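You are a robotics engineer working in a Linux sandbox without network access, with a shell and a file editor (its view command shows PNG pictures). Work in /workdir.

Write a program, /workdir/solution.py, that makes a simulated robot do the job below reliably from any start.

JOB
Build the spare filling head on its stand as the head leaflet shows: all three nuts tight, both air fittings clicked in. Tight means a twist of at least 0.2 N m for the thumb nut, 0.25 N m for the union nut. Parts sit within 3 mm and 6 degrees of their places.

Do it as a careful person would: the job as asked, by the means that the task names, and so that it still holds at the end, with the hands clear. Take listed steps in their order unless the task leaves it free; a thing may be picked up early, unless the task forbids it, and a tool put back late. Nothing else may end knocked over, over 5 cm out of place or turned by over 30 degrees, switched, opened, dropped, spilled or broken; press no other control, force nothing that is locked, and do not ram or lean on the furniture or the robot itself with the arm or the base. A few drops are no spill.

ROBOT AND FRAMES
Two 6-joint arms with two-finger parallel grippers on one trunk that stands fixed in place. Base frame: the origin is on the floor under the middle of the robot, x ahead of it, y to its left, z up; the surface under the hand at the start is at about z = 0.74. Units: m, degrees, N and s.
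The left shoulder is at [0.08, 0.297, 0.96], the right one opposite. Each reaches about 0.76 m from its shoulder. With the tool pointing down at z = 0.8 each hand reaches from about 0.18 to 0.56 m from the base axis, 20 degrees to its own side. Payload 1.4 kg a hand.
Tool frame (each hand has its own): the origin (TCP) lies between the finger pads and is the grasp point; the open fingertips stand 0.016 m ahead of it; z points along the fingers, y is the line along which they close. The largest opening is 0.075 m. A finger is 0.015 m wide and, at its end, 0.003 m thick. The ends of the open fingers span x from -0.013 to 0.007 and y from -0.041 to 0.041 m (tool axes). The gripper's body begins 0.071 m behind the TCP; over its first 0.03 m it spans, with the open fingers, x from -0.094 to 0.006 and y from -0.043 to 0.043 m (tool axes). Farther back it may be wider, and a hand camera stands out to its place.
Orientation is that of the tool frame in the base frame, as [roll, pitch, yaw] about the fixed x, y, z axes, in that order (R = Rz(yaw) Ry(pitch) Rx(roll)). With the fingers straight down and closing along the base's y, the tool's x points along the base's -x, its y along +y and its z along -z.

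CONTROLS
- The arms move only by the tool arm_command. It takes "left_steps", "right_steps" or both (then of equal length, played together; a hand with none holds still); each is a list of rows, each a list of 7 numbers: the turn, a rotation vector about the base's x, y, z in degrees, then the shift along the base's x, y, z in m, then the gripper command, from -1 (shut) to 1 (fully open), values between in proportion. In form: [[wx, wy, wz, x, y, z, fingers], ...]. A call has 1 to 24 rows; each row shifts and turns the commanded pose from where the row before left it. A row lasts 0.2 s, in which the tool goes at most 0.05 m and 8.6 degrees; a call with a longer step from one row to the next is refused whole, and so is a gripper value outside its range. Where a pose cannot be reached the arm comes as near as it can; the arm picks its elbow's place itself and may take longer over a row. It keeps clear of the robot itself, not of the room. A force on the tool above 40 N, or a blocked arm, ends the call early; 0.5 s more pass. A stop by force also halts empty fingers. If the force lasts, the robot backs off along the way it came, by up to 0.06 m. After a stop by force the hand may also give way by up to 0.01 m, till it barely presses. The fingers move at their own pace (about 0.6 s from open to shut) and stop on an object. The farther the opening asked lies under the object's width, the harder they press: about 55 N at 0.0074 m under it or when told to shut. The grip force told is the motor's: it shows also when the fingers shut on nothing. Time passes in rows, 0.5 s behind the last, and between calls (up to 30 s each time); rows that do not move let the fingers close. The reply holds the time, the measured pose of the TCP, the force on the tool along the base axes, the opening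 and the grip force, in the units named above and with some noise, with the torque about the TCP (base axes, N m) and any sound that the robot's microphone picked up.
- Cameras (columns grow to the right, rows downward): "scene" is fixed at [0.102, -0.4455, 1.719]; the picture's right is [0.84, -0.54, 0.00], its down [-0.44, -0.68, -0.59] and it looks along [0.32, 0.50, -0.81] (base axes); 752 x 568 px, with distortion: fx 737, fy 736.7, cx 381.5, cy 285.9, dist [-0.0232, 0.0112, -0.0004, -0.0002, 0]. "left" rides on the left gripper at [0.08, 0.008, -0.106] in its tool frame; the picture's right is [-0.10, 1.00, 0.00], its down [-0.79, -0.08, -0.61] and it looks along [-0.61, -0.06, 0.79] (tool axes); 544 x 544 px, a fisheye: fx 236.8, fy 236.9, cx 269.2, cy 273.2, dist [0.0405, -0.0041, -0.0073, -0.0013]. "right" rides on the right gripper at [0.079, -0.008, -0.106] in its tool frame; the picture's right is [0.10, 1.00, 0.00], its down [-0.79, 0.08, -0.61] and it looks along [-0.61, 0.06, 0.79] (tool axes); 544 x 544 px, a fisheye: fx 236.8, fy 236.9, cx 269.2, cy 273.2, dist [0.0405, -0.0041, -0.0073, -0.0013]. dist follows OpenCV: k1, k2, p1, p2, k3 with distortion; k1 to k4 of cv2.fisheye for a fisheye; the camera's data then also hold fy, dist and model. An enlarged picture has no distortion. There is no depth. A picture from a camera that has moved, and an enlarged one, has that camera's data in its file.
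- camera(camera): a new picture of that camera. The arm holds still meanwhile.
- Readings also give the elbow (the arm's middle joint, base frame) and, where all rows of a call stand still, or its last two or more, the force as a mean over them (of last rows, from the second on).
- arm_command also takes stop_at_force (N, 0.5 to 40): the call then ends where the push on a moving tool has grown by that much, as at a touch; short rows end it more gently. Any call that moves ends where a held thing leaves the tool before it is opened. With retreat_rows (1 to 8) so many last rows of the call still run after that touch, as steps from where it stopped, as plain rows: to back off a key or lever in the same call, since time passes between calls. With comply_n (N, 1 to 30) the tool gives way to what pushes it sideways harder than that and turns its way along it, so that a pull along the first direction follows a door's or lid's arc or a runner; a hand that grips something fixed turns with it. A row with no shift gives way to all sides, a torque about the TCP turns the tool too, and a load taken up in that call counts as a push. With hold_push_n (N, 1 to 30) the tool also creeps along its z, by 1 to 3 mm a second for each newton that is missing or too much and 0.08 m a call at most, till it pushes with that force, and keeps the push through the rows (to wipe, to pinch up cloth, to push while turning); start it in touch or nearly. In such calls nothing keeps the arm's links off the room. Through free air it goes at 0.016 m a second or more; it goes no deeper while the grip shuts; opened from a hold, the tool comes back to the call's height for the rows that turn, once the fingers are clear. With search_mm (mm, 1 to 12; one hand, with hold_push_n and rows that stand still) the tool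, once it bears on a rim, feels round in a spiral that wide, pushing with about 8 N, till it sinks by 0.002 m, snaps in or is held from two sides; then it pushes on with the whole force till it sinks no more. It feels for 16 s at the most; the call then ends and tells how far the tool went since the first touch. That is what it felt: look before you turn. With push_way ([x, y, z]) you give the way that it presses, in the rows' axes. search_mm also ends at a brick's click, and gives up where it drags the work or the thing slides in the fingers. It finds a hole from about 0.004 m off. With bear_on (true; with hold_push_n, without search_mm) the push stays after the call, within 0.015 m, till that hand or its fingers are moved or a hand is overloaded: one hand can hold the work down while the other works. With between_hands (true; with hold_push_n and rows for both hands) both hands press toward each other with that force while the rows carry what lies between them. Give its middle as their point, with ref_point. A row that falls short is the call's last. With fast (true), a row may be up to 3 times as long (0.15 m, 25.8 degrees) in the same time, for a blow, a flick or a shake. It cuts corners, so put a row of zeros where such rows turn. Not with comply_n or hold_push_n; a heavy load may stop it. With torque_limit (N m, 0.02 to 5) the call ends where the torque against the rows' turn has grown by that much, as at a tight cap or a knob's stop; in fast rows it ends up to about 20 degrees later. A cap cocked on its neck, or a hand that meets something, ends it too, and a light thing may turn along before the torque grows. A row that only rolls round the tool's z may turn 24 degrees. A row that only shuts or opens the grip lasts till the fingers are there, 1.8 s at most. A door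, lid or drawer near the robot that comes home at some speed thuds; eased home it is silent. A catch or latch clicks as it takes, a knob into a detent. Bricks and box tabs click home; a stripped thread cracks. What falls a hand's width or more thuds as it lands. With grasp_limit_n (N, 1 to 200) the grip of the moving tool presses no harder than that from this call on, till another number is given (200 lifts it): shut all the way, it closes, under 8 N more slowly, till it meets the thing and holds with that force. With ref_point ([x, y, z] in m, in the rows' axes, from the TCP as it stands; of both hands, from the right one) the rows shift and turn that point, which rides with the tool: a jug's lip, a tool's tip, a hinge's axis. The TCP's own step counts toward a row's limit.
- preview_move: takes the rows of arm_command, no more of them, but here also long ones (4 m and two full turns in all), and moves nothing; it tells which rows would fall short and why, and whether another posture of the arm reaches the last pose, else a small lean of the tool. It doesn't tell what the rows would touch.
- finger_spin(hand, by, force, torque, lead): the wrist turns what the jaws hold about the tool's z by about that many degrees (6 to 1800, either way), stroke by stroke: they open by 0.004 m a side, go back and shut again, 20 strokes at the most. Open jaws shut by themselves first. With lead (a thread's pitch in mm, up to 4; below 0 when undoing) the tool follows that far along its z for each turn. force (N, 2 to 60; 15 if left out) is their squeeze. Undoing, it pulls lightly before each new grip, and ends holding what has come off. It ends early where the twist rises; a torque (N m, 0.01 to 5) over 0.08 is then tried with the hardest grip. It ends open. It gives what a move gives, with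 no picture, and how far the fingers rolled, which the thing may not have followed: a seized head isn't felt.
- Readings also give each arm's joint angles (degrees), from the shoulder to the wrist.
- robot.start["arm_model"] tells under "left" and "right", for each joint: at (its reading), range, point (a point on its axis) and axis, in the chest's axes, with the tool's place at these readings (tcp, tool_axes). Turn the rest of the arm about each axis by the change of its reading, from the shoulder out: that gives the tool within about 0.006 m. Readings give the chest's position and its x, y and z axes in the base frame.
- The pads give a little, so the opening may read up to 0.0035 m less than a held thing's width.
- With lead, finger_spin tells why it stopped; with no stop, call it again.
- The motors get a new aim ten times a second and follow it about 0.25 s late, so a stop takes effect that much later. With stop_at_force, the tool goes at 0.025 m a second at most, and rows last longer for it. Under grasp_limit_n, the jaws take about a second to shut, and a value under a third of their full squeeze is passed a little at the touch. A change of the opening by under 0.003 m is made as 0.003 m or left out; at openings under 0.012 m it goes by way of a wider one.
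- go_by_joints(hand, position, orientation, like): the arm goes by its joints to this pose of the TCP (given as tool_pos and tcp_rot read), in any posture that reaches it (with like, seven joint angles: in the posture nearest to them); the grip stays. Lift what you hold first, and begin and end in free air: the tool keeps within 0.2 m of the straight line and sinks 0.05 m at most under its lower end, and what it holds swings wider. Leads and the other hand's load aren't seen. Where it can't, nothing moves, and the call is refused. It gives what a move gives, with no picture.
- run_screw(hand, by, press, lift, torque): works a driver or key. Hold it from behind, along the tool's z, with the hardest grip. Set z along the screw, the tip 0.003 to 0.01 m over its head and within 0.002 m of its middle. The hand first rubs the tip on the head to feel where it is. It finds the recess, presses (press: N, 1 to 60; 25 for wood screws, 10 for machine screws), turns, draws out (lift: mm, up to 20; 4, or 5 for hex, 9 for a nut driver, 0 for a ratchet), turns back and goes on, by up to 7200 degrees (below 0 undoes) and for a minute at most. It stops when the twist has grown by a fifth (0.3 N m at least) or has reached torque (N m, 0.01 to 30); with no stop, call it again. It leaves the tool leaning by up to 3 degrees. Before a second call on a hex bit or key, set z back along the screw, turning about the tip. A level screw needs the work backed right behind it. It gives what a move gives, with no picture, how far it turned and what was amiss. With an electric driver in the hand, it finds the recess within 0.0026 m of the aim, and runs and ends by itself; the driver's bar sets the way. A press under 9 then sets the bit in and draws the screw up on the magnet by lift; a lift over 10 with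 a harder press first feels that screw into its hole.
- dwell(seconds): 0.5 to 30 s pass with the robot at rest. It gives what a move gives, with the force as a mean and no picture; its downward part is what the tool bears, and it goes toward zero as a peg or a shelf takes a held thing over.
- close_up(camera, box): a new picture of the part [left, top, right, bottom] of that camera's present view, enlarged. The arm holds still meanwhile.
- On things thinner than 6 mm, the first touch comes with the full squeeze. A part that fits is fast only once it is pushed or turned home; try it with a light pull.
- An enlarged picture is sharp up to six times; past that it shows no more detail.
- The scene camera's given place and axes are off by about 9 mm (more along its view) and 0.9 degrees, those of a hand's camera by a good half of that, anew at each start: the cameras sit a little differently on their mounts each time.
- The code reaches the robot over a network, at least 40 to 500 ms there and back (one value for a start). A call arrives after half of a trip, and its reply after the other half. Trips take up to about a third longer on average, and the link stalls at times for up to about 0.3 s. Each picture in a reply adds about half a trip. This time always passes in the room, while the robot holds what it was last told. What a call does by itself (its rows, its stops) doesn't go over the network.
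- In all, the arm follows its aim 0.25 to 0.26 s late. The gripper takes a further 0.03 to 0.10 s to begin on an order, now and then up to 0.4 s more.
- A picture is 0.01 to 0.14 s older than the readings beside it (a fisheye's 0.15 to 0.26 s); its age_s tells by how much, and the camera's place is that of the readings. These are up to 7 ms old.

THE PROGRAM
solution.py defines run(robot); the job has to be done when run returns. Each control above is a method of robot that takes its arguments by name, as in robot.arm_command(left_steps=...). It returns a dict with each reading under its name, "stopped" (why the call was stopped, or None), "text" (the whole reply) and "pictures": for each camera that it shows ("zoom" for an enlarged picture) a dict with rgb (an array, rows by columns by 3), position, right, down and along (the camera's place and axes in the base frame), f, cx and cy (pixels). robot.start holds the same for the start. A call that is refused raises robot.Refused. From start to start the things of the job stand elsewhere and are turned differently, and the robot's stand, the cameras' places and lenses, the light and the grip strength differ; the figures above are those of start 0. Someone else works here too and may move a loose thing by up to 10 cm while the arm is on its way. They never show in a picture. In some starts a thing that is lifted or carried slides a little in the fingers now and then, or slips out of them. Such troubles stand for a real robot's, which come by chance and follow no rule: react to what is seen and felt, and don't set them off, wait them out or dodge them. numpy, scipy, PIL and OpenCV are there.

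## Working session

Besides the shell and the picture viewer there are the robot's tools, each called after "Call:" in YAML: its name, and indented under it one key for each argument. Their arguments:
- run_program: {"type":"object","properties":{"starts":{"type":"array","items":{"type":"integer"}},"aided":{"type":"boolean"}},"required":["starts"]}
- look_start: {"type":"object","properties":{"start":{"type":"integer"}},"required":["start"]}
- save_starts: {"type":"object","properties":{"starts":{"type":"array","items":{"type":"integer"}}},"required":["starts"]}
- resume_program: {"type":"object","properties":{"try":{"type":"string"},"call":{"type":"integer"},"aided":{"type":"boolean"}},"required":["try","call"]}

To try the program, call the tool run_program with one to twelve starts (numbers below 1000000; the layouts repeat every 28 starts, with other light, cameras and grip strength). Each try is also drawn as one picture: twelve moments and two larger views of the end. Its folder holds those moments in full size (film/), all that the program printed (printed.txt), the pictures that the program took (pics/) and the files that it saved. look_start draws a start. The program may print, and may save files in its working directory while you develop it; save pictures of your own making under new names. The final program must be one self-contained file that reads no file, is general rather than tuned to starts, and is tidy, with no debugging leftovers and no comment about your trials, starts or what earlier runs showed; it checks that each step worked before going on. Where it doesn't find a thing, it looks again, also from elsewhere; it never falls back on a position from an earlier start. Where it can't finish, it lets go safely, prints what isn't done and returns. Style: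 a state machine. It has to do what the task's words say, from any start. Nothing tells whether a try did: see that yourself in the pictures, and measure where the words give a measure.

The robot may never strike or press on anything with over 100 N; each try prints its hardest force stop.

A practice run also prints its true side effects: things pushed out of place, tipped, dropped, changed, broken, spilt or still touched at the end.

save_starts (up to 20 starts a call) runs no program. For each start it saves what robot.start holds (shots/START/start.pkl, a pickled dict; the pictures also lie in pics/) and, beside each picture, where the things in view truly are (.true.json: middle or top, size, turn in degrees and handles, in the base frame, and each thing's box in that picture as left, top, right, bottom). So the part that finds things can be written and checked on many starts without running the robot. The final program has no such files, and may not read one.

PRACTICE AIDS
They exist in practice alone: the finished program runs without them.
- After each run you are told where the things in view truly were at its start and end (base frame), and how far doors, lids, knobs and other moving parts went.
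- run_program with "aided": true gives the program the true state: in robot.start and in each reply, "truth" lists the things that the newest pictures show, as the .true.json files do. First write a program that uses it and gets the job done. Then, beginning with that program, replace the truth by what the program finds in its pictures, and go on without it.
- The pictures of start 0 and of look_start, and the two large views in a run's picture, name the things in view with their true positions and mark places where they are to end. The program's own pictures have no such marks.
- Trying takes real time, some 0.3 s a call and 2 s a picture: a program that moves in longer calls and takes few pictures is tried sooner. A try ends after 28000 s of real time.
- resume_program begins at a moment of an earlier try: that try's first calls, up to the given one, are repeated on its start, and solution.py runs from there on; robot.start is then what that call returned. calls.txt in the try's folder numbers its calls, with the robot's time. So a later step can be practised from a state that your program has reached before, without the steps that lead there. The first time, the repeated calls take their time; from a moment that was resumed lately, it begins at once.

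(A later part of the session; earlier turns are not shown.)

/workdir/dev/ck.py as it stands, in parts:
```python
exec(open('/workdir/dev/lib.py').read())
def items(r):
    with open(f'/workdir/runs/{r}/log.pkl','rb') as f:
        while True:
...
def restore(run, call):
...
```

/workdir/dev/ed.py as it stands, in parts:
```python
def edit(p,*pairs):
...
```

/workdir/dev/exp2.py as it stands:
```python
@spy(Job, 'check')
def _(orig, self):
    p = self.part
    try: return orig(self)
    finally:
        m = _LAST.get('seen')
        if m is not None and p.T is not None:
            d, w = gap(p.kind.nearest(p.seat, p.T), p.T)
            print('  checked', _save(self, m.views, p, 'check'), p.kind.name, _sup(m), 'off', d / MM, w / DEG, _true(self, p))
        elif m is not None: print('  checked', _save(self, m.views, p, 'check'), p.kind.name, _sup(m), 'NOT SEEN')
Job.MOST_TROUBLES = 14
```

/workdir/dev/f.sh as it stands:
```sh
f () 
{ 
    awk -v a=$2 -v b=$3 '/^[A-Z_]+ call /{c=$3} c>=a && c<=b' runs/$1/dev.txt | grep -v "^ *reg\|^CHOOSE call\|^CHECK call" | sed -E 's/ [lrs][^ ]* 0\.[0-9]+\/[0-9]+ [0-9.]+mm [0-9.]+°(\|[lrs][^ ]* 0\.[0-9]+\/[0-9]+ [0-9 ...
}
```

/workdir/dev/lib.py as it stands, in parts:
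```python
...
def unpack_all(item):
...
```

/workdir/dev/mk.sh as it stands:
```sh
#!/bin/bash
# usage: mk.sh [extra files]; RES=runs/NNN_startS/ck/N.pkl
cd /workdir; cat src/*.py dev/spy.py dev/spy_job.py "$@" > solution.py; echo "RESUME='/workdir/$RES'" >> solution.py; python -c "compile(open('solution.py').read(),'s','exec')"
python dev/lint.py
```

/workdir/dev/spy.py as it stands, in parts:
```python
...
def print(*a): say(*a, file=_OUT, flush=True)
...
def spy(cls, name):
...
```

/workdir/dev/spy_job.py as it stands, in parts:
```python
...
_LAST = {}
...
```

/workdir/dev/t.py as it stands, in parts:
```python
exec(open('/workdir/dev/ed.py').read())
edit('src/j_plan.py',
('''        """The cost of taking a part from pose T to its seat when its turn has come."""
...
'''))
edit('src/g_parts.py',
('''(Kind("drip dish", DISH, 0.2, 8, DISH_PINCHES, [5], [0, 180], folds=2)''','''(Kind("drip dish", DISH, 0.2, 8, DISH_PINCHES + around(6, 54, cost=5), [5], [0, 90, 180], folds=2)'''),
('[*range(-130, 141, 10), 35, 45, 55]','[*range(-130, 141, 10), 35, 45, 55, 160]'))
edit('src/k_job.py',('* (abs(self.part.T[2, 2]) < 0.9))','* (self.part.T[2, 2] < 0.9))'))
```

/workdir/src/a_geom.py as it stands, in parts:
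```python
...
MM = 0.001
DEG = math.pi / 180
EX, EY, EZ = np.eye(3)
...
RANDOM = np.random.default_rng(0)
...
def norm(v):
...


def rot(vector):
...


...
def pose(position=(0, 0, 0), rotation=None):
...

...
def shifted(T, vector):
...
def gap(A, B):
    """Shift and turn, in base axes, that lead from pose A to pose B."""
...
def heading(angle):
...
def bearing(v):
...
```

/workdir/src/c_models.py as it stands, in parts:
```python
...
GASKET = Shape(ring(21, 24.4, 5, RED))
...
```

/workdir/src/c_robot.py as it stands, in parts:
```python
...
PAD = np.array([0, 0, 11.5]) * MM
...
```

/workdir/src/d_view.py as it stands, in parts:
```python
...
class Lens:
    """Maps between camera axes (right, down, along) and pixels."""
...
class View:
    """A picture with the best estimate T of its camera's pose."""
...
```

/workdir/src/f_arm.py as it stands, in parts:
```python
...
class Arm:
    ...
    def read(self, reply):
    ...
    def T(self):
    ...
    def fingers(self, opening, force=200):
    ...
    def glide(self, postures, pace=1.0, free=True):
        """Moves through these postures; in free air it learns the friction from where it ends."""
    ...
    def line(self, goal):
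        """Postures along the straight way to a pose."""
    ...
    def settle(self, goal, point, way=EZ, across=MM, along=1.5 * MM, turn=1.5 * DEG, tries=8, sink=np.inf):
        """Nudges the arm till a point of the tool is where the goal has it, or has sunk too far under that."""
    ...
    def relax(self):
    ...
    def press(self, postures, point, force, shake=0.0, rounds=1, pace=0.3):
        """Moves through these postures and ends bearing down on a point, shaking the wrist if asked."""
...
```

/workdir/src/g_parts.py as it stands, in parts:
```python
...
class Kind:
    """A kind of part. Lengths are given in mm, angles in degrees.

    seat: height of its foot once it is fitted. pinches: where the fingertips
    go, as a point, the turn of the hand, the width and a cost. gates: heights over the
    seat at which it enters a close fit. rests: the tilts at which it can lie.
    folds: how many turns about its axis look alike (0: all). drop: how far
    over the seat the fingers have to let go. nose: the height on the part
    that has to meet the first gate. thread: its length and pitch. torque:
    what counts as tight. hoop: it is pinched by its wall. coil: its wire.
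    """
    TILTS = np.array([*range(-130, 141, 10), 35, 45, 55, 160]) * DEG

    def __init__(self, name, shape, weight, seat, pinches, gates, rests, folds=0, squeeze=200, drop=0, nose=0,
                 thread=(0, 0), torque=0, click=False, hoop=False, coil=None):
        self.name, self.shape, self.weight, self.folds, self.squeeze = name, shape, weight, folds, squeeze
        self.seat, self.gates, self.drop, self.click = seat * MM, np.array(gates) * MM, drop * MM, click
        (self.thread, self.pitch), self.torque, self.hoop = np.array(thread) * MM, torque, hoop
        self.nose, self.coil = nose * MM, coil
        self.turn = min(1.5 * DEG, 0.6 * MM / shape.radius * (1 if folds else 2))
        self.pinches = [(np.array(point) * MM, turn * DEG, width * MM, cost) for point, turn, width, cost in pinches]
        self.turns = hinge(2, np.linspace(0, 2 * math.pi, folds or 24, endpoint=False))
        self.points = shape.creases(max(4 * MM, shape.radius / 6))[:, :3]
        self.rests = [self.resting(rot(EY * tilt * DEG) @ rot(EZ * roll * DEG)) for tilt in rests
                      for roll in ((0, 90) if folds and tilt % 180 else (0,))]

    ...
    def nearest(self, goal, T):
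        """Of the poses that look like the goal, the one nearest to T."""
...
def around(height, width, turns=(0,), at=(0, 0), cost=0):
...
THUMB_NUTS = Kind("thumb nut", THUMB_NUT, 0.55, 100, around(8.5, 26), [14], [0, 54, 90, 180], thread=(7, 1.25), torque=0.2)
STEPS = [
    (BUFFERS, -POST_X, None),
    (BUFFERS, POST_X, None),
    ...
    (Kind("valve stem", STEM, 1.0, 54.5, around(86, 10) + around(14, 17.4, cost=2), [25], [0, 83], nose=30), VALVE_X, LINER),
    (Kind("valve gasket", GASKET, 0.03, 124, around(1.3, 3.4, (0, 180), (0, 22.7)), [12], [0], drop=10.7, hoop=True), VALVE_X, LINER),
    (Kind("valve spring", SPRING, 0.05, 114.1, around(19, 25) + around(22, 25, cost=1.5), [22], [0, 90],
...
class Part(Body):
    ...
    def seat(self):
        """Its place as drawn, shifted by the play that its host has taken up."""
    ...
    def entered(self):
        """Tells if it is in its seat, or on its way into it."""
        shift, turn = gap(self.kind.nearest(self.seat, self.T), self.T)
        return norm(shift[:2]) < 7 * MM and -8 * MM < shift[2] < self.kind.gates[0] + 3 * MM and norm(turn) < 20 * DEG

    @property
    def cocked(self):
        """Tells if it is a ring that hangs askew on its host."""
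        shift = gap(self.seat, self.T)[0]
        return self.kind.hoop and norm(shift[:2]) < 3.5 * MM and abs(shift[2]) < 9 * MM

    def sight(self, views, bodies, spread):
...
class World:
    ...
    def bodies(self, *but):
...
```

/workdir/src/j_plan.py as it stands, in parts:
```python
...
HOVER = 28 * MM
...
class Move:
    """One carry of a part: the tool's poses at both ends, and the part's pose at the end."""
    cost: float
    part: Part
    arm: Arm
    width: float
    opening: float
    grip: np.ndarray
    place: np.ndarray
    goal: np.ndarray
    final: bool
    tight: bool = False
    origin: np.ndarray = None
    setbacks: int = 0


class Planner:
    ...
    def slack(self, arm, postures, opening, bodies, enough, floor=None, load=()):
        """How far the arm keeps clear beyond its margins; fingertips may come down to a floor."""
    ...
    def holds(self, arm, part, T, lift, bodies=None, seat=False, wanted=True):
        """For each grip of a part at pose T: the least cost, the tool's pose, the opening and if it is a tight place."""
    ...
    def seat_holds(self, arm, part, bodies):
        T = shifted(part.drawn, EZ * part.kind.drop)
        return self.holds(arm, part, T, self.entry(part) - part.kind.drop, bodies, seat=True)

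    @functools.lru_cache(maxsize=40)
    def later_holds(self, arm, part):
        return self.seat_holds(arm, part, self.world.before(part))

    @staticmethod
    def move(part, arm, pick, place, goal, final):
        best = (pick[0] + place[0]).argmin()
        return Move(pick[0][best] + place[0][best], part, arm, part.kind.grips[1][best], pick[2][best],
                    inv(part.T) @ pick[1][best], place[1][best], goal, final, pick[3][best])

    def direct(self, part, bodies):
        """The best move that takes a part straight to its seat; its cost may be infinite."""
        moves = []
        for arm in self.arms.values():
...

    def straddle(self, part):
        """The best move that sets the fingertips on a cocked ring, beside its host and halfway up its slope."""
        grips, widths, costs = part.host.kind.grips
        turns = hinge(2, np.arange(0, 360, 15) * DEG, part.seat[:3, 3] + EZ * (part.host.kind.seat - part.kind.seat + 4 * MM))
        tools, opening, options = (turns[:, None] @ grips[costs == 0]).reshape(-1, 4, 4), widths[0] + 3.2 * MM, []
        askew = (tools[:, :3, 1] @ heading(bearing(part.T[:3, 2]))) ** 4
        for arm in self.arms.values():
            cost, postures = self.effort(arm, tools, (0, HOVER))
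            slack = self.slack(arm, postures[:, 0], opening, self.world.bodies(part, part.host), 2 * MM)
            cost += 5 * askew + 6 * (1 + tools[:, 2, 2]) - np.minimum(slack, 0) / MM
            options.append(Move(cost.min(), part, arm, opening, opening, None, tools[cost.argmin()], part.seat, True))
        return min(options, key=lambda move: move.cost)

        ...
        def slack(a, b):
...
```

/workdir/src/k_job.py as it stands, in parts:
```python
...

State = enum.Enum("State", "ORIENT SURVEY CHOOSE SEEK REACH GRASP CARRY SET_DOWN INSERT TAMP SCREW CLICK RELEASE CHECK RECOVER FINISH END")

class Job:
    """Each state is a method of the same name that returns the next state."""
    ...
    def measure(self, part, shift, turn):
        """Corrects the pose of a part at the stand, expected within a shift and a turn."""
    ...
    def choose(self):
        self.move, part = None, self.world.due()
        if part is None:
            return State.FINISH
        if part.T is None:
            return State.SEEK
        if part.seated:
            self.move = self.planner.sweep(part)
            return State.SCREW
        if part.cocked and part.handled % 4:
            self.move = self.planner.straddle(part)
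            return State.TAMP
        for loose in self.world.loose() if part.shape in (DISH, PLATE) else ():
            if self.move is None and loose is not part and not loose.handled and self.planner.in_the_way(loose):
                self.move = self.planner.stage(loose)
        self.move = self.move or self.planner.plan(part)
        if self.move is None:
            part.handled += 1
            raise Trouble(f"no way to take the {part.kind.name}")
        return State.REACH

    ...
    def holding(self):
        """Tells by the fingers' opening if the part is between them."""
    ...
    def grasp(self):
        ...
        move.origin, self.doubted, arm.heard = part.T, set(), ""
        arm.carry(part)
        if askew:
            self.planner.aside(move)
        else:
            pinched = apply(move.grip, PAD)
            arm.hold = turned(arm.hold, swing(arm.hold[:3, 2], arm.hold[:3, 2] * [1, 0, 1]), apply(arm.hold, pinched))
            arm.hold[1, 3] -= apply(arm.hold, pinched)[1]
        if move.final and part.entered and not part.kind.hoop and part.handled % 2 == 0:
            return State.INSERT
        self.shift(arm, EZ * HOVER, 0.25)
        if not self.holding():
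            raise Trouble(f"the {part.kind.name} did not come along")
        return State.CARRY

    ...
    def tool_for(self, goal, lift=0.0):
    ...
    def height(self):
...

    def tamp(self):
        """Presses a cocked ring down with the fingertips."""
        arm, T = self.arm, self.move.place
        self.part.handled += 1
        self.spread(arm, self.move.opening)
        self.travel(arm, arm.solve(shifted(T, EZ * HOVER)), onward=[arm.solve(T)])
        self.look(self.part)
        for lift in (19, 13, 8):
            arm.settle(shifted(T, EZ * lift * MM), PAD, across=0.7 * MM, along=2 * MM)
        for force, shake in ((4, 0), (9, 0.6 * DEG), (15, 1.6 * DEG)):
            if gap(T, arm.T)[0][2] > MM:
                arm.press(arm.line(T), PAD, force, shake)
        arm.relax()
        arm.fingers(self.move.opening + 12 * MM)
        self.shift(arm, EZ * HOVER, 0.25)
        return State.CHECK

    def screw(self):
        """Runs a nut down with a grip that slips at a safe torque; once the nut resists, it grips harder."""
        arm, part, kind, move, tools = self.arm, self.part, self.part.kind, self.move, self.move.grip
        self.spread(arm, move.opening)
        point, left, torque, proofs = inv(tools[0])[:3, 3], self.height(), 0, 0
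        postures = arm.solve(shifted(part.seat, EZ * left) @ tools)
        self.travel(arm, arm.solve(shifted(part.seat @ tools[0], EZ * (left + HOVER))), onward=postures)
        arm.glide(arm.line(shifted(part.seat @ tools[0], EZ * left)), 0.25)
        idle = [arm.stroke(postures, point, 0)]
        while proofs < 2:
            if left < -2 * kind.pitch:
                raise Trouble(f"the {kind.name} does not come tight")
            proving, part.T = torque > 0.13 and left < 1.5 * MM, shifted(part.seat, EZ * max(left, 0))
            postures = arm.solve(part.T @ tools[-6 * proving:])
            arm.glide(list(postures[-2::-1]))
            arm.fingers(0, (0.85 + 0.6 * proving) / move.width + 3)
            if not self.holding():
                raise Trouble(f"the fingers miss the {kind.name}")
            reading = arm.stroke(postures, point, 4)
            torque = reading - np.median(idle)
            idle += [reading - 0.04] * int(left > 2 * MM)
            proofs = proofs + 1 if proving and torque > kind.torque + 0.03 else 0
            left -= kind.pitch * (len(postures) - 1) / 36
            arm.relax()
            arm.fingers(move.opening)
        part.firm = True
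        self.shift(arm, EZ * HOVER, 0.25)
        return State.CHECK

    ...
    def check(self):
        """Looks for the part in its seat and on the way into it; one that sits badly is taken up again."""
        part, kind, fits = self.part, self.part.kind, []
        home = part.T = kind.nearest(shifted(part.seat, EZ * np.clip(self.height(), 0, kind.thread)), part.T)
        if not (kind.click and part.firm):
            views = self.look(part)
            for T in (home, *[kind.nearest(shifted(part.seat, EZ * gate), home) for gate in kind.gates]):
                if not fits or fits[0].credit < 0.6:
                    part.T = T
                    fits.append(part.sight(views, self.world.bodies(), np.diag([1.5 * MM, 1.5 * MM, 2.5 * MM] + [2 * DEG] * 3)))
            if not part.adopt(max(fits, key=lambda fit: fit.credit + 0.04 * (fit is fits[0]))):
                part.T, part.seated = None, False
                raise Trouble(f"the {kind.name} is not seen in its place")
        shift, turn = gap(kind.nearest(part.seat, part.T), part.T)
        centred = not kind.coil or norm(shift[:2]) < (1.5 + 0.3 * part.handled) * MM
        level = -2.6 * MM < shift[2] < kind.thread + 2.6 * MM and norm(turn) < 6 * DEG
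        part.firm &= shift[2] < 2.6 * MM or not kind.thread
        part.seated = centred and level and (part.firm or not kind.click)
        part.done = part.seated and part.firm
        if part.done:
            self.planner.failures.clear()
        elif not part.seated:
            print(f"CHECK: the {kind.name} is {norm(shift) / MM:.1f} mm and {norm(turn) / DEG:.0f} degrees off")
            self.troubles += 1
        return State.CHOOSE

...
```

```bash
cd /workdir && cat dev/ed.py && python - <<'E'
exec(open('/workdir/dev/ed.py').read())
edit('src/g_parts.py',
('''    what counts as tight. hoop: it is pinched by its wall. coil: its wire.
''','''    what counts as tight. hoop: for a ring that is carried by its wall, the
    same ring taken by its outside. coil: a spring's wire.
'''),
('click=False, hoop=False, coil=None','click=False, hoop=None, coil=None'),
('''STEPS = [
''','''HOOP = Kind("valve gasket", GASKET, 0.03, 124, around(-3, 48.8), [12], [0], drop=4.5)
STEPS = [
'''),
('drop=10.7, hoop=True)','drop=10.7, hoop=HOOP)'),
('''        return self.kind.hoop and norm(shift[:2]) < 3.5 * MM and abs(shift[2]) < 9 * MM
''','''        return self.kind.hoop and norm(shift[:2]) < 17 * MM and abs(shift[2]) < 15 * MM

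    @property
    def snags(self):
        """Poses in which it may hang on the way into its seat."""
        if self.kind.hoop:
            return [pose(self.seat[:3, 3] + (EZ * 7 + 1.5 * heading(low)) * MM, rot(np.cross(EZ, heading(low)) * 18 * DEG))
                    for low in np.arange(0, 360, 45) * DEG]
        return [shifted(self.seat, EZ * gate) for gate in self.kind.gates]
'''))
edit('src/j_plan.py',
(('''    def straddle(self, part):''','''    @staticmethod
    def ladder'''),'''    def straddle(self, part):
        """The best move that takes a cocked ring by its outside, or None."""
        ring = copy.copy(part)
        ring.kind, bodies = part.kind.hoop, self.world.bodies(part, part.host.host)
        moves = [self.move(ring, arm, self.holds(arm, ring, ring.T, HOVER, bodies),
                           self.holds(arm, ring, ring.seat, HOVER, seat=True), part.seat, True) for arm in self.arms.values()]
        move = min(moves, key=lambda move: move.cost)
        return dataclasses.replace(move, part=part, levels=True) if np.isfinite(move.cost) else None

'''),
('''    tight: bool = False
''','''    tight: bool = False
    levels: bool = False
'''))
edit('src/k_job.py',
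('INSERT TAMP SCREW','INSERT LEVEL SCREW'),
('''        if part.cocked and part.handled % 4:
            self.move = self.planner.straddle(part)
            return State.TAMP
''','''        if part.cocked:
            self.move = self.planner.straddle(part)
'''),
('''        if move.final and part.entered and not part.kind.hoop and part.handled % 2 == 0:
''','''        if move.levels:
            return State.LEVEL
        if move.final and part.entered and not part.kind.hoop and part.handled % 2 == 0:
'''),
(('''    def tamp(self):''','''    def screw(self):'''),'''    def level(self):
        """Turns a cocked ring level, with its low side drawn against its host, and slides it down."""
        arm, part, ring = self.arm, self.part, self.part.kind.hoop
        with contextlib.suppress(Trouble):
            self.measure(part, 2 * MM, 3 * DEG)
        uphill = -heading(bearing(part.T[:3, 2])) * MM
        for shift, force in ((uphill + EZ * (ring.gates[0] - 4 * MM), 1), (EZ * ring.drop, 3)):
            arm.press(arm.line(self.tool_for(shifted(part.seat, shift))), arm.hold[:3, 3], force, 0.6 * DEG)
        return State.RELEASE

'''),
('''            for T in (home, *[kind.nearest(shifted(part.seat, EZ * gate), home) for gate in kind.gates]):
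                if not fits or fits[0].credit < 0.6:
''','''            for T in (home, *[kind.nearest(snag, home) for snag in part.snags]):
                if not fits or fits[0].credit < 0.6 or fits[0].T[2, 2] < math.cos(6 * DEG):
'''))
E
grep -n "def straddle" -A12 src/j_plan.py; grep -n "def level" -B3 -A14 src/k_job.py; sed -n 1,40p dev/lib.py
```

```text
def edit(p,*pairs):
    s=open(p).read()
    for a,b in pairs:
        if isinstance(a,tuple): a=s[s.index(a[0]):s.index(a[1],s.index(a[0])+1) if a[1] else None]
        assert s.count(a)==1,(p,a[:60],s.count(a)); s=s.replace(a,b)
    open(p,'w').write(s)
251:    def straddle(self, part):
252-        """The best move that takes a cocked ring by its outside, or None."""
253-        ring = copy.copy(part)
254-        ring.kind, bodies = part.kind.hoop, self.world.bodies(part, part.host.host)
255-        moves = [self.move(ring, arm, self.holds(arm, ring, ring.T, HOVER, bodies),
256-                           self.holds(arm, ring, ring.seat, HOVER, seat=True), part.seat, True) for arm in self.arms.values()]
257-        move = min(moves, key=lambda move: move.cost)
258-        return dataclasses.replace(move, part=part, levels=True) if np.isfinite(move.cost) else None
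259-
260-    @staticmethod
261-    def ladder(arm, q):
262-        """Ways out of a posture: straight up by more and more, and then also back; the tool leans where it has to."""
263-        T = arm.frames(q)[-1]
370-            raise Trouble(f"the {kind.name} has missed its seat")
371-        return State.CLICK if kind.click else State.RELEASE
372-
373:    def level(self):
374-        """Turns a cocked ring level, with its low side drawn against its host, and slides it down."""
375-        arm, part, ring = self.arm, self.part, self.part.kind.hoop
376-        with contextlib.suppress(Trouble):
377-            self.measure(part, 2 * MM, 3 * DEG)
378-        uphill = -heading(bearing(part.T[:3, 2])) * MM
379-        for shift, force in ((uphill + EZ * (ring.gates[0] - 4 * MM), 1), (EZ * ring.drop, 3)):
380-            arm.press(arm.line(self.tool_for(shifted(part.seat, shift))), arm.hold[:3, 3], force, 0.6 * DEG)
381-        return State.RELEASE
382-
383-    def screw(self):
384-        """Runs a nut down with a grip that slips at a safe torque; once the nut resists, it grips harder."""
385-        arm, part, kind, move, tools = self.arm, self.part, self.part.kind, self.move, self.move.grip
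386-        self.spread(arm, move.opening)
387-        point, left, torque, proofs = inv(tools[0])[:3, 3], self.height(), 0, 0
import sys,pickle,glob,json,time,os
sys.path[:0]=['/workdir/dev']
for _f in sorted(glob.glob('/workdir/src/*.py')): exec(compile(open(_f).read(),_f,'exec'))
from plot import panel,grid
np.set_printoptions(precision=2,suppress=True,linewidth=220)
def start(s): return pickle.load(open(f'/workdir/shots/{s}/start.pkl','rb'))
def truth(s):
    seen={}
    for c in ('scene','left','right'):
        for t in json.load(open(f'/workdir/shots/{s%28}/pics/000_{c}.true.json'))['things']: seen[(t['name'],tuple(t['centre']))]=t
    return list(seen.values())
def overlay(view,bodies,scale=1,crop=None,others=None,spacing=4,size=None):
    im=view.rgb; o=np.zeros(2)
    if crop is not None:
        px=view.pixels(apply(crop.T,crop.shape.corners)); c=(px.min(0)+px.max(0))/2; r=int((px.max(0)-px.min(0)).max()/2*1.05+4)
        o=np.rint(c-r); im=cv2.warpAffine(im,np.float32([[1,0,-o[0]],[0,1,-o[1]]]),(2*r,2*r))
    if size: scale=size/im.shape[1]
    im=cv2.resize(im,None,fx=scale,fy=scale,interpolation=cv2.INTER_CUBIC)
    for k,b in enumerate(bodies):
        s=view.edges(b,bodies if others is None else others,spacing)
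        if not len(s): continue
        for p in (view.draw(b.T,s)[1]-o+0.5)*scale-0.5:
            x,y=np.rint(p).astype(int)
            if 0<=x<im.shape[1] and 0<=y<im.shape[0]: im[y,x]=[(0,255,0),(255,0,255),(0,255,255),(255,60,0)][k%4]
    return im
__import__('pathlib').Path('/workdir/dev/p.png').unlink(missing_ok=True)
def silhouette(view,bodies,im=None,step=2):
    im=(255*(view.rgb/255)**0.7).astype(np.uint8) if im is None else im
    h,w=view.rgb.shape[:2]; px=np.stack(np.meshgrid(np.arange(0,w,step),np.arange(0,h,step)),-1)
    which=cast(bodies,view.eye,view.rays(px.reshape(-1,2)))[2].reshape(px.shape[:2])
    e=(which!=np.roll(which,1,0))|(which!=np.roll(which,1,1))
    im[px[e][:,1],px[e][:,0]]=(0,255,0); return im
def stand_of(s):
    g=[t for t in truth(s) if 'gasket' in t['name']][0]['centre']; o=np.round((np.array(g[:2])+[.16,.29]-[.015,.02])/.05)*.05+[.015,.02]
    return pose([*o,.74],rot(-EZ*90*DEG))
def load(d):
    out=[]
    with open(f'/workdir/{d}/log.pkl' if not d.startswith('/') else d+'/log.pkl','rb') as f:
        while True:
            try: out.append(pickle.load(f))
```

```bash
cd /workdir && python - <<'E'
exec(open('/workdir/dev/ed.py').read())
edit('src/j_plan.py',
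(('''    def straddle(self, part):''','''    @staticmethod
    def ladder'''),'''    def straddle(self, part):
        """The best move that takes a cocked ring by its outside and turns it level, or None."""
        ring, moves = part.kind.hoop, []
        grips, (width, *_), _ = ring.grips
        grips, opening = (ring.turns @ grips[grips[:, 2, 2] < -0.45, None]).reshape(-1, 4, 4), width + 14 * MM
        picks, places = part.T @ grips, shifted(ring.nearest(part.seat, part.T), EZ * ring.drop) @ grips
        for arm in self.arms.values():
            cost = 20 * picks[:, 2, 1] ** 2 + 4 * (1 + places[:, 2, 2])
            for tools in (picks, places):
                effort, postures = self.effort(arm, tools, (0, HOVER))
                cost += effort - np.minimum(self.slack(arm, postures[:, 0], opening, self.world.bodies(part), MM), 0) / MM
            best = cost.argmin()
            if cost[best] < 15:
                moves.append(Move(cost[best], part, arm, width, opening, grips[best], places[best], part.seat, True, levels=True))
        return min(moves, key=lambda move: move.cost, default=None)

'''))
E
cat > dev/t.py <<'E'
exec(open('/workdir/dev/ck.py').read())
def unpack(d):
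    v=View.__new__(View); l=Lens.__new__(Lens); vars(l).update(d['lens']); vars(v).update(rgb=cv2.imdecode(d['png'],1),lens=l,told=d['told'],T=d['T'],camera=d['camera']); return v
E
grep -n "def unpack" -A8 dev/lib.py; grep -n "class View" -A28 src/d_view.py; grep -n "class Palette" -A45 src/d_view.py
```

```text
42:def unpack(p):
43-    v=View.__new__(View); v.rgb=cv2.imdecode(p['png'],1); v.lens=Lens.__new__(Lens); vars(v.lens).update(p['lens']); v.told,v.T,v.camera,v.screens=p['told'],p['T'],p['camera'],[]
44-    return v
45:def unpack_all(item):
46-    vs=[unpack(p) for p in item[1]]
47-    for v in vs:
48-        for h,(q,o,F) in item[2].items(): v.screens+=arm_bodies(F,o,h!=v.camera)
49-    return vs
50-cv2.setNumThreads(1)
49:class View:
50-    """A picture with the best estimate T of its camera's pose."""
51-    TONE = np.log(np.arange(256, dtype=np.float32) + 25)
52-
53-    def __init__(self, picture):
54-        self.rgb, self.lens = picture["rgb"], Lens(picture)
55-        axes = np.array([picture["right"], picture["down"], picture["along"]]).T
56-        self.told = pose(picture["position"], Rotation.from_matrix(axes).as_matrix())
57-        self.T = self.told
58-        self.screens = []
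59-
60-    @property
61-    def eye(self):
62-        return self.T[:3, 3]
63-
64-    def pixels(self, points):
65-        return self.lens.pixels((points - self.eye) @ self.T[:3, :3])
66-
67-    def rays(self, pixels):
68-        return self.lens.rays(pixels) @ self.T[:3, :3].T
69-
70-    def pixel_size(self, point):
71-        return norm(point - self.eye) / self.lens.focus[0]
72-
73-    @functools.cached_property
74-    def tone(self):
75-        return cv2.GaussianBlur(self.TONE[self.rgb], (0, 0), 0.7)
76-
77-    def edges(self, body, others=(), spacing=4):
151:class Palette:
152-    """How likely each colour is on each paint. Colours are lightness, redness and blueness against the table's."""
153-    MEANS_AND_SPREADS = {
154-        NOTHING: (-0.4, 0, 0.05, 0.6, 0.1, 0.2), BEIGE: (-0.05, 0, 0, 0.2, 0.016, 0.02),
155-        GREY: (-0.27, -0.04, 0.12, 0.2, 0.018, 0.025), SLATE: (-0.1, -0.07, 0.17, 0.25, 0.016, 0.02),
156-        STEEL: (-0.22, -0.03, 0.09, 0.3, 0.024, 0.055), LIGHT: (0.03, -0.052, 0.145, 0.3, 0.02, 0.045),
157-        WHITE: (0.28, -0.054, 0.146, 0.26, 0.018, 0.03), BLACK: (-0.95, -0.047, 0.14, 0.26, 0.022, 0.04),
158-        NAVY: (-0.62, -0.19, 0.385, 0.2, 0.045, 0.03), BLUE: (-0.32, -0.26, 0.355, 0.23, 0.05, 0.03),
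159-        RED: (-0.45, 0.39, -0.17, 0.22, 0.05, 0.035), OCHRE: (-0.57, 0.09, -0.39, 0.24, 0.018, 0.04),
160-        YELLOW: (-0.22, 0.04, -0.44, 0.23, 0.018, 0.035), BROWN: (-0.63, 0.056, -0.06, 0.23, 0.026, 0.04),
161-        DARK: (-0.85, -0.04, 0.12, 0.35, 0.025, 0.05), PRINT: (0.1, -0.04, 0.116, 0.35, 0.022, 0.04)}
162-    SHADE = (-0.6, -0.01, 0.04, 0.25, 0.02, 0.03)
163-    OPPONENTS = np.float32([[1 / 3, 1 / 3, 1 / 3], [1, -1, 0], [-0.5, -0.5, 1]])
164-    LOW, STEP, BINS = np.float32([-1.7, -0.5, -0.5]), np.float32([0.15, 0.0125, 0.0125]), (19, 81, 81)
165-
166-    def __init__(self):
167-        colours = self.LOW + self.STEP * np.indices(self.BINS).reshape(3, -1).T
168-
169-        def density(row):
170-            return (1 + (((colours - row[:3]) / row[3:]) ** 2).sum(1) / 5) ** -4 / np.prod(row[3:])
171-
172-        self.likelihood = np.float32([density(row) for _, row in sorted(self.MEANS_AND_SPREADS.items())])
173-        self.likelihood[BEIGE] += 0.3 * density(self.SHADE)
174-
175-    def codes(self, tone):
176-        colour = cv2.transform(tone, self.OPPONENTS)
177-        colour[..., 1:] /= np.sqrt(1 + (colour[..., 1:2] ** 2 + colour[..., 2:] ** 2) / 0.5 ** 2)
178-        bins = np.rint((colour - self.LOW) / self.STEP).astype(np.int16)
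179-        return np.ravel_multi_index(np.moveaxis(bins, -1, 0), self.BINS, mode="clip").astype(np.int32)
180-
181-    def evidence(self, codes, paints, known):
182-        """From -1 to 1: do these paints explain some colours better than the known ones? Steel mirrors the table."""
183-        painted, plain = self.likelihood[paints, codes], self.likelihood[known, codes] + 8
184-        evidence = (painted - plain) / (painted + plain)
185-        evidence = np.where(paints == STEEL, np.minimum(0.35 + evidence / 2, painted / 100), evidence)
186-        return np.where(known == NOTHING, np.minimum(evidence, 0.2), evidence)
187-
188-    def judge(self, view, body, others):
189-        """A function that tells, from -1 to 1, how well the colours in a view bear out a pose of a body."""
190-        others = [other for other in [*others, *view.screens] if other is not body]
191-        inside = RANDOM.uniform(body.shape.low, body.shape.high, (260, 3))
192-        pixels = RANDOM.uniform(0.1, 0.9, (300, 2)) * view.lens.size
193-        paints = cast(others, view.eye, view.rays(pixels))[1]
194-        expected = np.array([self.MEANS_AND_SPREADS[paint][:3] for paint in paints]) @ np.linalg.inv(self.OPPONENTS).T
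195-        table = np.float32(np.median(sample(view.tone, pixels[None])[0] - expected, 0))
196-
```

```bash
cd /workdir && cat > dev/t.py <<'E'
exec(open('/workdir/dev/ck.py').read())
job=restore('038_start40',881); P=job.world.parts; part=P[9]
for r in ('039_start40','041_start40','042_start40'):
    log=open(f'runs/{r}/dev.txt').read().split('\n')
    for it in items(r):
        if it[0]=='views' and it[3]=='check':
            views=unpack_all(it)
            for p,(T,s) in zip(P,it[6]): p.T,p.seated=T,s
            part.T=part.seat; part.seated=part.done=False
            job.look=lambda p:views; t=time.time()
            try: job.check()
            except Trouble as e: print(e)
            print('  OLD',[l for l in log if 'checked #%d '%it[4] in l][0][24:],len(views),'%.1fs'%(time.time()-t))
            if part.T is not None:
                d,w=gap(part.kind.nearest(part.seat,part.T),part.T); print('  NEW',d/MM,w/DEG); t=time.time()
                m=job.planner.straddle(part); print('  ',m and (m.arm.hand,m.cost,math.acos(-m.place[2,2])/DEG,(part.T@m.grip)[2,1]),'%.1fs'%(time.time()-t))
E
python dev/t.py
```

```text
CHECK: the valve gasket is 5.5 mm and 12 degrees off
  OLD t sup 0.61 0.90/581 off [0.04 0.45 5.59] [13.57 -0.41 -0.  ] true-est [ 1.  -0.7 -0. ] tilt 13 yaw -41 foot 122 3 8.2s
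  NEW [-0.05  0.34  5.49] [12.45  0.74 -0.  ]
   ('left', np.float64(0.24112232095627384), 10.000000000000012, np.float64(0.07272352499084755)) 0.2s
CHECK: the valve gasket is 9.1 mm and 23 degrees off
  OLD t sup 0.50 0.67/668 off [1.9  3.77 7.98] [-20.29  11.42  -0.  ] true-est [1.6 0.5 0.7] tilt 23 yaw -48 foot 120 3 8.1s
  NEW [1.95 3.83 7.96] [-20.33  11.58   0.  ]
   ('left', np.float64(0.7602972226964588), 35.000000000000036, np.float64(0.02309157453346966)) 0.2s
CHECK: the valve gasket is 9.8 mm and 26 degrees off
  OLD et sup 0.60 0.35/212 NOT SEEN 2 5.8s
  NEW [-0.42  5.23  8.26] [-25.92  -2.62   0.  ]
   ('left', np.float64(1.1385637897006233), 40.000000000000014, np.float64(-0.023257284012735094)) 0.2s
CHECK: the valve gasket is 7.2 mm and 19 degrees off
  OLD t sup 0.40 0.68/453 off [-0.55 -0.22  4.75] [ -0.41 -12.19  -0.  ] true-est [0.1 0.4 2.8] tilt 19 yaw -35 foot 120 2 6.2s
  NEW [-0.93 -0.52  7.08] [  0.06 -18.72   0.  ]
   ('left', np.float64(0.8993531746005952), 10.000000000000012, np.float64(-0.07032193142249481)) 0.2s
  OLD t sup 0.56 0.78/581 off [ 0.69  0.04 -0.61] [-0.03 -0.36  0.  ] true-est [0.3 0.1 0.1] tilt 0 yaw -36 foot 124 3 0.6s
  NEW [ 0.68 -0.09 -0.61] [-0.16 -0.37  0.  ]
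   ('left', np.float64(0.13026035090545077), 10.000000000000012, np.float64(-0.0069232483253567866)) 0.2s
CHECK: the valve gasket is 7.7 mm and 21 degrees off
  OLD t sup 0.34 0.47/578 off [-1.64  0.93 -2.17] [ 3.24  8.77 -0.  ] true-est [ 0.3 -3.6  9.7] tilt 22 yaw -46 foot 122 3 7.1s
  NEW [-1.37 -1.71  7.39] [ 16.62 -13.34  -0.  ]
   ('left', np.float64(0.1477877402824767), 10.00000000000005, np.float64(-0.03402483278540682)) 0.1s
CHECK: the valve gasket is 7.5 mm and 21 degrees off
  OLD t sup 0.60 0.69/205 off [-0.48 -0.31  5.25] [ -7.43 -15.51  -0.  ] true-est [0.2 0.1 2.4] tilt 20 yaw -56 foot 120 3 4.4s
  NEW [-1.11  0.12  7.38] [ -2.49 -20.69   0.  ]
   ('left', np.float64(1.123558002378654), 10.000000000000012, np.float64(-0.12021251542386178)) 0.1s
CHECK: the valve gasket is 8.2 mm and 21 degrees off
  OLD t sup 0.60 0.84/523 off [1.13 2.44 7.73] [-19.24   8.86   0.  ] true-est [ 1.5 -0.1 -0.1] tilt 21 yaw -56 foot 120 2 2.7s
  NEW [1.12 2.39 7.74] [-19.45   8.89  -0.  ]
   ('left', np.float64(0.7280579257500162), 35.00000000000002, np.float64(-0.01399033450312459)) 0.1s
```

```bash
cd /workdir && python - <<'E'
exec(open('/workdir/dev/ed.py').read())
edit('src/g_parts.py',
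('''        return norm(shift[:2]) < 7 * MM and -8 * MM < shift[2] < self.kind.gates[0] + 3 * MM and norm(turn) < 20 * DEG
''','''        inside = norm(shift[:2]) < 7 * MM and -8 * MM < shift[2] < self.kind.gates[0] + 3 * MM
        return self.cocked or (inside and norm(turn) < 20 * DEG)
'''))
E
cat dev/exp2.py > dev/exp8.py && cat >> dev/exp8.py <<'E'
State = enum.Enum("State", [s.name for s in State] + ['TAMP'])
Job.tamp = lambda self: State.CHOOSE
Job.MOST_TROUBLES = 30
@spy(Job, 'release')
def _(orig, self):
    if self.move.levels and self.holding(): _LAST['T'] = self.arm.T; _LAST['h'] = self.height()
    return orig(self)
@spy(Job, 'choose')
def _(orig, self):
    g = self.world.parts[9]
    if g.done:
        _LAST['n'] = _LAST.get('n', 0) + 1; print('SEATED')
        if _LAST['n'] >= 8: return State.END
        g.done = g.seated = False; g.handled = 0
        a = self.arm; T = shifted(_LAST['T'], EZ * (3.5 * MM - _LAST['h']))
        a.glide(a.line(T), 0.25); a.settle(T, PAD); a.fingers(0, 200); a.relax()
        self.shift(a, EZ * 20 * MM); self.shift(a, heading(RANDOM.uniform(0, 6.3)) * RANDOM.uniform(2, 6) * MM); a.fingers(60 * MM); self.shift(a, EZ * 15 * MM)
        return State.CHECK
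    return orig(self)
@spy(Job, 'survey')
def _(orig, self): return State.END
E
RES=runs/038_start40/ck/881.pkl dev/mk.sh dev/exp8.py
```

```text
(no output)
```

Call:
resume_program:
  try: "038_start40"
  call: 881
  aided: true

```text
start 40: the program ran to its end; ended at 2189 s after 238 calls; force stops 0; side effects: none; picture: runs/043_start40/film.png
truly, at the start (base frame, m): drip dish middle [0.463, -0.23, 0.749], turned -42.0 degrees; buffer middle [0.362, 0.074, 0.746], turned 56.0 degrees; buffer middle [0.252, 0.43, 0.746], turned 84.0 degrees; carrier plate middle [0.248, 0.159, 0.748], turned -92.0 degrees; valve body middle [0.512, -0.067, 0.779], turned 45.0 degrees; nozzle liner middle [0.326, 0.137, 0.764], turned -120.0 degrees; valve stem middle [0.393, 0.255, 0.789], turned 86.0 degrees; valve spring middle [0.605, -0.24, 0.753], turned -129.0 degrees; valve gasket middle [0.302, -0.17, 0.75], turned -97.0 degrees; air cylinder middle [0.552, 0.125, 0.764], turned -95.0 degrees; cap gripper middle [0.651, 0.446, 0.78], turned 59.0 degrees; photo eye middle [0.523, 0.246, 0.763], turned 0.0 degrees; thumb nut middle [0.277, -0.019, 0.75], turned 110.0 degrees; thumb nut middle [0.371, -0.158, 0.75], turned 135.0 degrees; union nut middle [0.4, -0.042, 0.757], turned -98.0 degrees; blue air fitting middle [0.454, 0.093, 0.756], turned 11.0 degrees
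truly, at the end (base frame, m): drip dish middle [0.465, 0.084, 0.757], turned 90.0 degrees; buffer middle [0.466, 0.234, 0.824], turned 96.0 degrees; carrier plate middle [0.465, 0.119, 0.838], turned -90.0 degrees; valve body middle [0.464, 0.084, 0.824], turned 90.0 degrees; nozzle liner middle [0.464, 0.084, 0.824], turned -37.0 degrees; valve stem middle [0.465, 0.084, 0.844], turned 64.0 degrees; valve spring middle [0.605, -0.24, 0.753], turned -129.0 degrees; valve gasket middle [0.464, 0.084, 0.866], turned -30.0 degrees; air cylinder middle [0.552, 0.125, 0.764], turned -95.0 degrees; cap gripper middle [0.651, 0.446, 0.78], turned 59.0 degrees; photo eye middle [0.523, 0.246, 0.763], turned 0.0 degrees; thumb nut middle [0.465, 0.235, 0.85], turned 169.0 degrees; thumb nut middle [0.465, 0.005, 0.85], turned 149.0 degrees; union nut middle [0.4, -0.042, 0.757], turned -98.0 degrees; blue air fitting middle [0.308, -0.073, 0.748], turned 60.0 degrees; black air fitting middle [0.323, 0.292, 0.747], turned 74.0 degrees
done 10 troubles 9 cpu 94 MB 314
```

```bash
cd /workdir; . dev/f.sh; f 043_start40 881 2000 170 | grep -v "settle\|eye_on\|^GRASP c\|^RELEASE c\|^LEVEL c\|fingers .0.06" | head -90
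```

```text
TAMP call 881 t 1727.1 cpu 1
REACH call 881 t 1727.1 cpu 1 valve gasket left final cost 0.6 tilt 10
   fingers [  0 200] 47.8 51.4
  measure #3 sup 0.63 0.87/430 moved [ 1.49 -0.29  1.09] [-1.08 -0.06 -0.08] off [1.27 0.74 5.62] [13.3   5.42  0.  ] true-est [ 0.5 -0.   1. ] tilt 16 yaw -41 foot 121
   press [1] [0.6] F [-2.2, -0.2, 1.1] off [-1.51  1.53  4.82] [-0.51 -0.02 -0.  ] true-est [ 2.5 -1.4  1.7] tilt 1 yaw -40 foot 130
   press [3] [0.6] F [5.3, -2.0, 2.2] off [ 1.35 -0.96  2.39] [-0.   -0.03  0.  ] true-est [0.7 0.1 0.1] tilt 2 yaw -39 foot 126
  checked #4 valve gasket sup 0.57 0.81/649 off [ 0.17  0.78 -0.78] [-0.62  0.   -0.  ] true-est [1.9 0.4 0.3] tilt 0 yaw -39 foot 124
SEATED
   fingers [  0 200] 47.8 51.4
CHECK: the valve gasket is 9.0 mm and 26 degrees off
  checked #5 valve gasket sup 0.59 0.88/828 off [ 1.1  -5.31  7.19] [26.05  0.02  0.  ] true-est [ 0.9 -0.4  0.6] tilt 28 yaw -43 foot 116
REACH call 915 t 1780.2 cpu 16 valve gasket left final cost 0.3 tilt 10
   fingers [  0 200] 48.0 51.0
  measure #8 sup 0.60 0.85/527 moved [-0.69  0.47  0.75] [-1.   -0.01  0.09] off [ 1.1  -4.51  7.52] [25.71 -0.68  0.  ] true-est [ 1.9 -0.2  0.2] tilt 28 yaw -42 foot 11
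   press [1] [0.6] F [-3.5, 1.4, 0.5] off [-0.06  0.63  3.65] [-0.79 -0.05  0.  ] true-est [ 2.1 -0.5  1.9] tilt 1 yaw -38 foot 129
   press [3] [0.6] F [4.5, -1.6, 1.9] off [ 2.5  -1.54  2.65] [ 0.07  0.02 -0.  ] true-est [-0.5  0.7  0.8] tilt 2 yaw -38 foot 126
  checked #9 valve gasket sup 0.65 0.92/647 off [ 0.93  0.84 -0.74] [-0.58 -0.22 -0.  ] true-est [2.1 0.3 0.2] tilt 0 yaw -38 foot 124
SEATED
   fingers [  0 200] 48.0 51.3
CHECK: the valve gasket is 8.9 mm and 26 degrees off
  checked #10 valve gasket sup 0.49 0.73/725 off [-4.36  1.68  7.6 ] [ -6.14 -24.97   0.  ] true-est [1.4 0.2 0.1] tilt 26 yaw -36 foot 118
REACH call 948 t 1844.1 cpu 33 valve gasket left final cost 1.6 tilt 10
   fingers [  0 200] 48.0 51.1
  measure #13 sup 0.55 0.77/594 moved [-1.4  -0.4   1.63] [-1.19  1.47 -0.06] off [-4.11  0.97  8.54] [ -5.66 -24.34   0.  ] true-est [1.2 0.9 0.2] tilt 26 yaw -36 foot 1
   press [1] [0.6] F [-4.1, 3.5, 0.6] off [ 2.89 -1.35  4.67] [-0.45  0.03 -0.  ] true-est [0.1 1.5 0.8] tilt 1 yaw -39 foot 129
   press [3] [0.6] F [3.3, -2.9, 2.5] off [-0.95  0.06  3.87] [ 0.09 -0.28 -0.  ] true-est [3.  0.1 0.6] tilt 1 yaw -39 foot 127
  checked #14 valve gasket sup 0.60 0.86/580 off [ 1.09  0.06 -0.59] [-0.35  0.06  0.  ] true-est [0.9 0.1 0.1] tilt 0 yaw -39 foot 124
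SEATED
   fingers [  0 200] 47.8 50.7
CHECK: the valve gasket is 9.3 mm and 25 degrees off
  checked #15 valve gasket sup 0.58 0.85/840 off [ 2.2  -4.45  7.91] [23.75  7.47 -0.  ] true-est [ 1.5  0.6 -0.2] tilt 26 yaw -41 foot 117
REACH call 981 t 1910.0 cpu 48 valve gasket left final cost 0.5 tilt 10
   fingers [  0 200] 48.0 50.9
  measure #18 sup 0.58 0.86/390 moved [-0.63 -1.61  1.63] [ 1.6   0.56 -1.28] off [ 2.03 -4.27  8.94] [25.72  6.42 -0.  ] true-est [ 1.7  0.5 -0.2] tilt 26 yaw -41 foot 1
   press [1] [0.6] F [-5.7, 2.8, -0.5] off [-2.06  1.85  3.76] [-0.47  0.08  0.  ] true-est [ 4.1 -1.7  0.7] tilt 1 yaw -38 foot 128
   press [3] [0.6] F [4.4, -1.2, 0.5] off [ 1.15 -0.88  3.16] [0.2 0.  0. ] true-est [1.9 1.  0.3] tilt 0 yaw -37 foot 127
  checked #19 valve gasket sup 0.61 0.91/461 off [ 1.14  0.73 -0.58] [-0.78 -0.32  0.  ] true-est [1.9 0.4 0.1] tilt 0 yaw -38 foot 124
SEATED
   fingers [  0 200] 48.0 51.0
CHECK: the valve gasket is 9.2 mm and 24 degrees off
  checked #20 valve gasket sup 0.56 0.84/567 off [-3.04  1.09  8.63] [ -8.54 -22.64   0.  ] true-est [2.  0.7 0.1] tilt 23 yaw -37 foot 120
REACH call 1010 t 1977.8 cpu 56 valve gasket left final cost 1.9 tilt 20
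   fingers [  0 200] 48.0 50.7
  measure #23 sup 0.54 0.77/437 moved [-0.8   0.28  0.15] [-0.91  2.16  0.15] off [-2.25  1.9   8.39] [ -8.03 -22.13   0.  ] true-est [ 1.2 -0.1  0.3] tilt 23 yaw -36 foo
   press [1] [0.6] F [-0.5, 1.0, -1.1] off [ 3.97 -1.32  6.12] [-0.2  -0.22  0.  ] true-est [-0.9  1.5  0.4] tilt 1 yaw -38 foot 130
   press [3] [0.6] F [5.5, -3.3, 0.6] off [-1.16 -0.5   2.2 ] [-0.06 -0.21  0.  ] true-est [2.2 0.7 1.3] tilt 1 yaw -38 foot 126
  checked #24 valve gasket sup 0.68 0.96/409 off [ 2.05  0.31 -0.87] [-0.78 -0.81  0.  ] true-est [1.  0.8 0.4] tilt 0 yaw -39 foot 124
SEATED
   fingers [  0 200] 47.8 51.1
CHECK: the valve gasket is 9.0 mm and 25 degrees off
  checked #25 valve gasket sup 0.62 0.87/421 off [ 2.06 -4.61  7.51] [24.56  1.78 -0.  ] true-est [ 0.9 -0.2  0.2] tilt 26 yaw -36 foot 117
REACH call 1040 t 2030.8 cpu 67 valve gasket left final cost 0.3 tilt 10
   fingers [  0 200] 48.0 51.2
  measure #28 sup 0.62 0.87/373 moved [ 0.88 -1.47  0.41] [-2.04 -0.27 -1.24] off [ 1.4  -3.88  7.82] [23.56 -0.21  0.  ] true-est [1.6 0.  0.9] tilt 26 yaw -35 foot 118
   press [1] [0.6] F [-5.0, 0.7, 1.2] off [-0.11  0.87  4.52] [-0.74 -0.32 -0.  ] true-est [ 2.1 -0.7  2. ] tilt 1 yaw -32 foot 129
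   press [3] [0.6] F [5.9, -1.3, 1.0] off [ 2.59 -1.51  2.67] [ 0.09 -0.31  0.  ] true-est [0.4 0.7 0.8] tilt 2 yaw -32 foot 126
  checked #29 valve gasket sup 0.63 0.91/459 off [ 0.33  0.3  -0.2 ] [-1.39  0.24  0.  ] true-est [ 2.7  0.8 -0.3] tilt 0 yaw -32 foot 124
SEATED
   fingers [  0 200] 47.8 50.4
CHECK: the valve gasket is 9.2 mm and 25 degrees off
  checked #30 valve gasket sup 0.61 0.87/538 off [-2.14  2.49  8.55] [-15.23 -19.38  -0.  ] true-est [2.  0.  0.2] tilt 23 yaw -32 foot 122
REACH call 1069 t 2089.7 cpu 79 valve gasket left final cost 1.5 tilt 20
   fingers [  0 200] 48.0 50.9
  measure #33 sup 0.60 0.83/321 moved [-0.02 -0.27  1.11] [-0.02 -0.32  0.81] off [-1.71  2.67  8.79] [-14.5  -19.75  -0.  ] true-est [ 1.6 -0.1 -0.1] tilt 23 yaw -33 foo
   press [1] [0.6] F [5.0, -1.4, -0.1] off [ 2.54 -1.36  4.74] [ 0.11 -0.09  0.  ] true-est [ 0.5  1.5 -1.2] tilt 2 yaw -32 foot 127
   press [3] [0.6] F [-5.0, 1.4, 1.4] off [-0.07  0.9   2.68] [-0.2  -0.09 -0.  ] true-est [ 3.1 -0.7  0.8] tilt 1 yaw -32 foot 127
  checked #34 valve gasket sup 0.68 0.94/384 off [ 0.88  0.37 -0.25] [-0.99 -0.72 -0.  ] true-est [ 2.2 -0.3 -0.3] tilt 0 yaw -32 foot 124
SEATED
   fingers [  0 200] 48.0 50.9
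CHECK: the valve gasket is 8.7 mm and 25 degrees off
  checked #35 valve gasket sup 0.61 0.83/390 off [-1.55  2.93  8.04] [-17.85 -17.01  -0.  ] true-est [1.3 0.5 0.7] tilt 23 yaw -33 foot 121
REACH call 1099 t 2148.2 cpu 90 valve gasket left final cost 1.5 tilt 30
   fingers [  0 200] 47.8 51.3
  measure #38 sup 0.59 0.76/280 moved [ 1.8  -3.09  5.64] [-1.64 -1.35 -0.33] off [-1.67  1.82  8.74] [-21.07 -17.58   0.  ] true-est [1.4 0.5 1. ] tilt 25 yaw -31 foot 1
   press [1] [0.6] F [2.0, -1.2, 0.0] off [ 1.86 -1.32  6.17] [ 0.22 -0.02  0.  ] true-est [0.2 0.5 0.3] tilt 3 yaw -29 foot 129
   press [3] [0.6] F [-3.1, 1.5, 3.7] off [-0.36  1.11  4.73] [ 0.13  0.09 -0.  ] true-est [ 2.4 -0.9  1.8] tilt 3 yaw -30 foot 129
  checked #39 valve gasket sup 0.67 0.93/378 off [ 1.33  0.02 -0.67] [-1.2  -1.12 -0.  ] true-est [0.7 0.1 0.2] tilt 0 yaw -30 foot 124
SEATED
```

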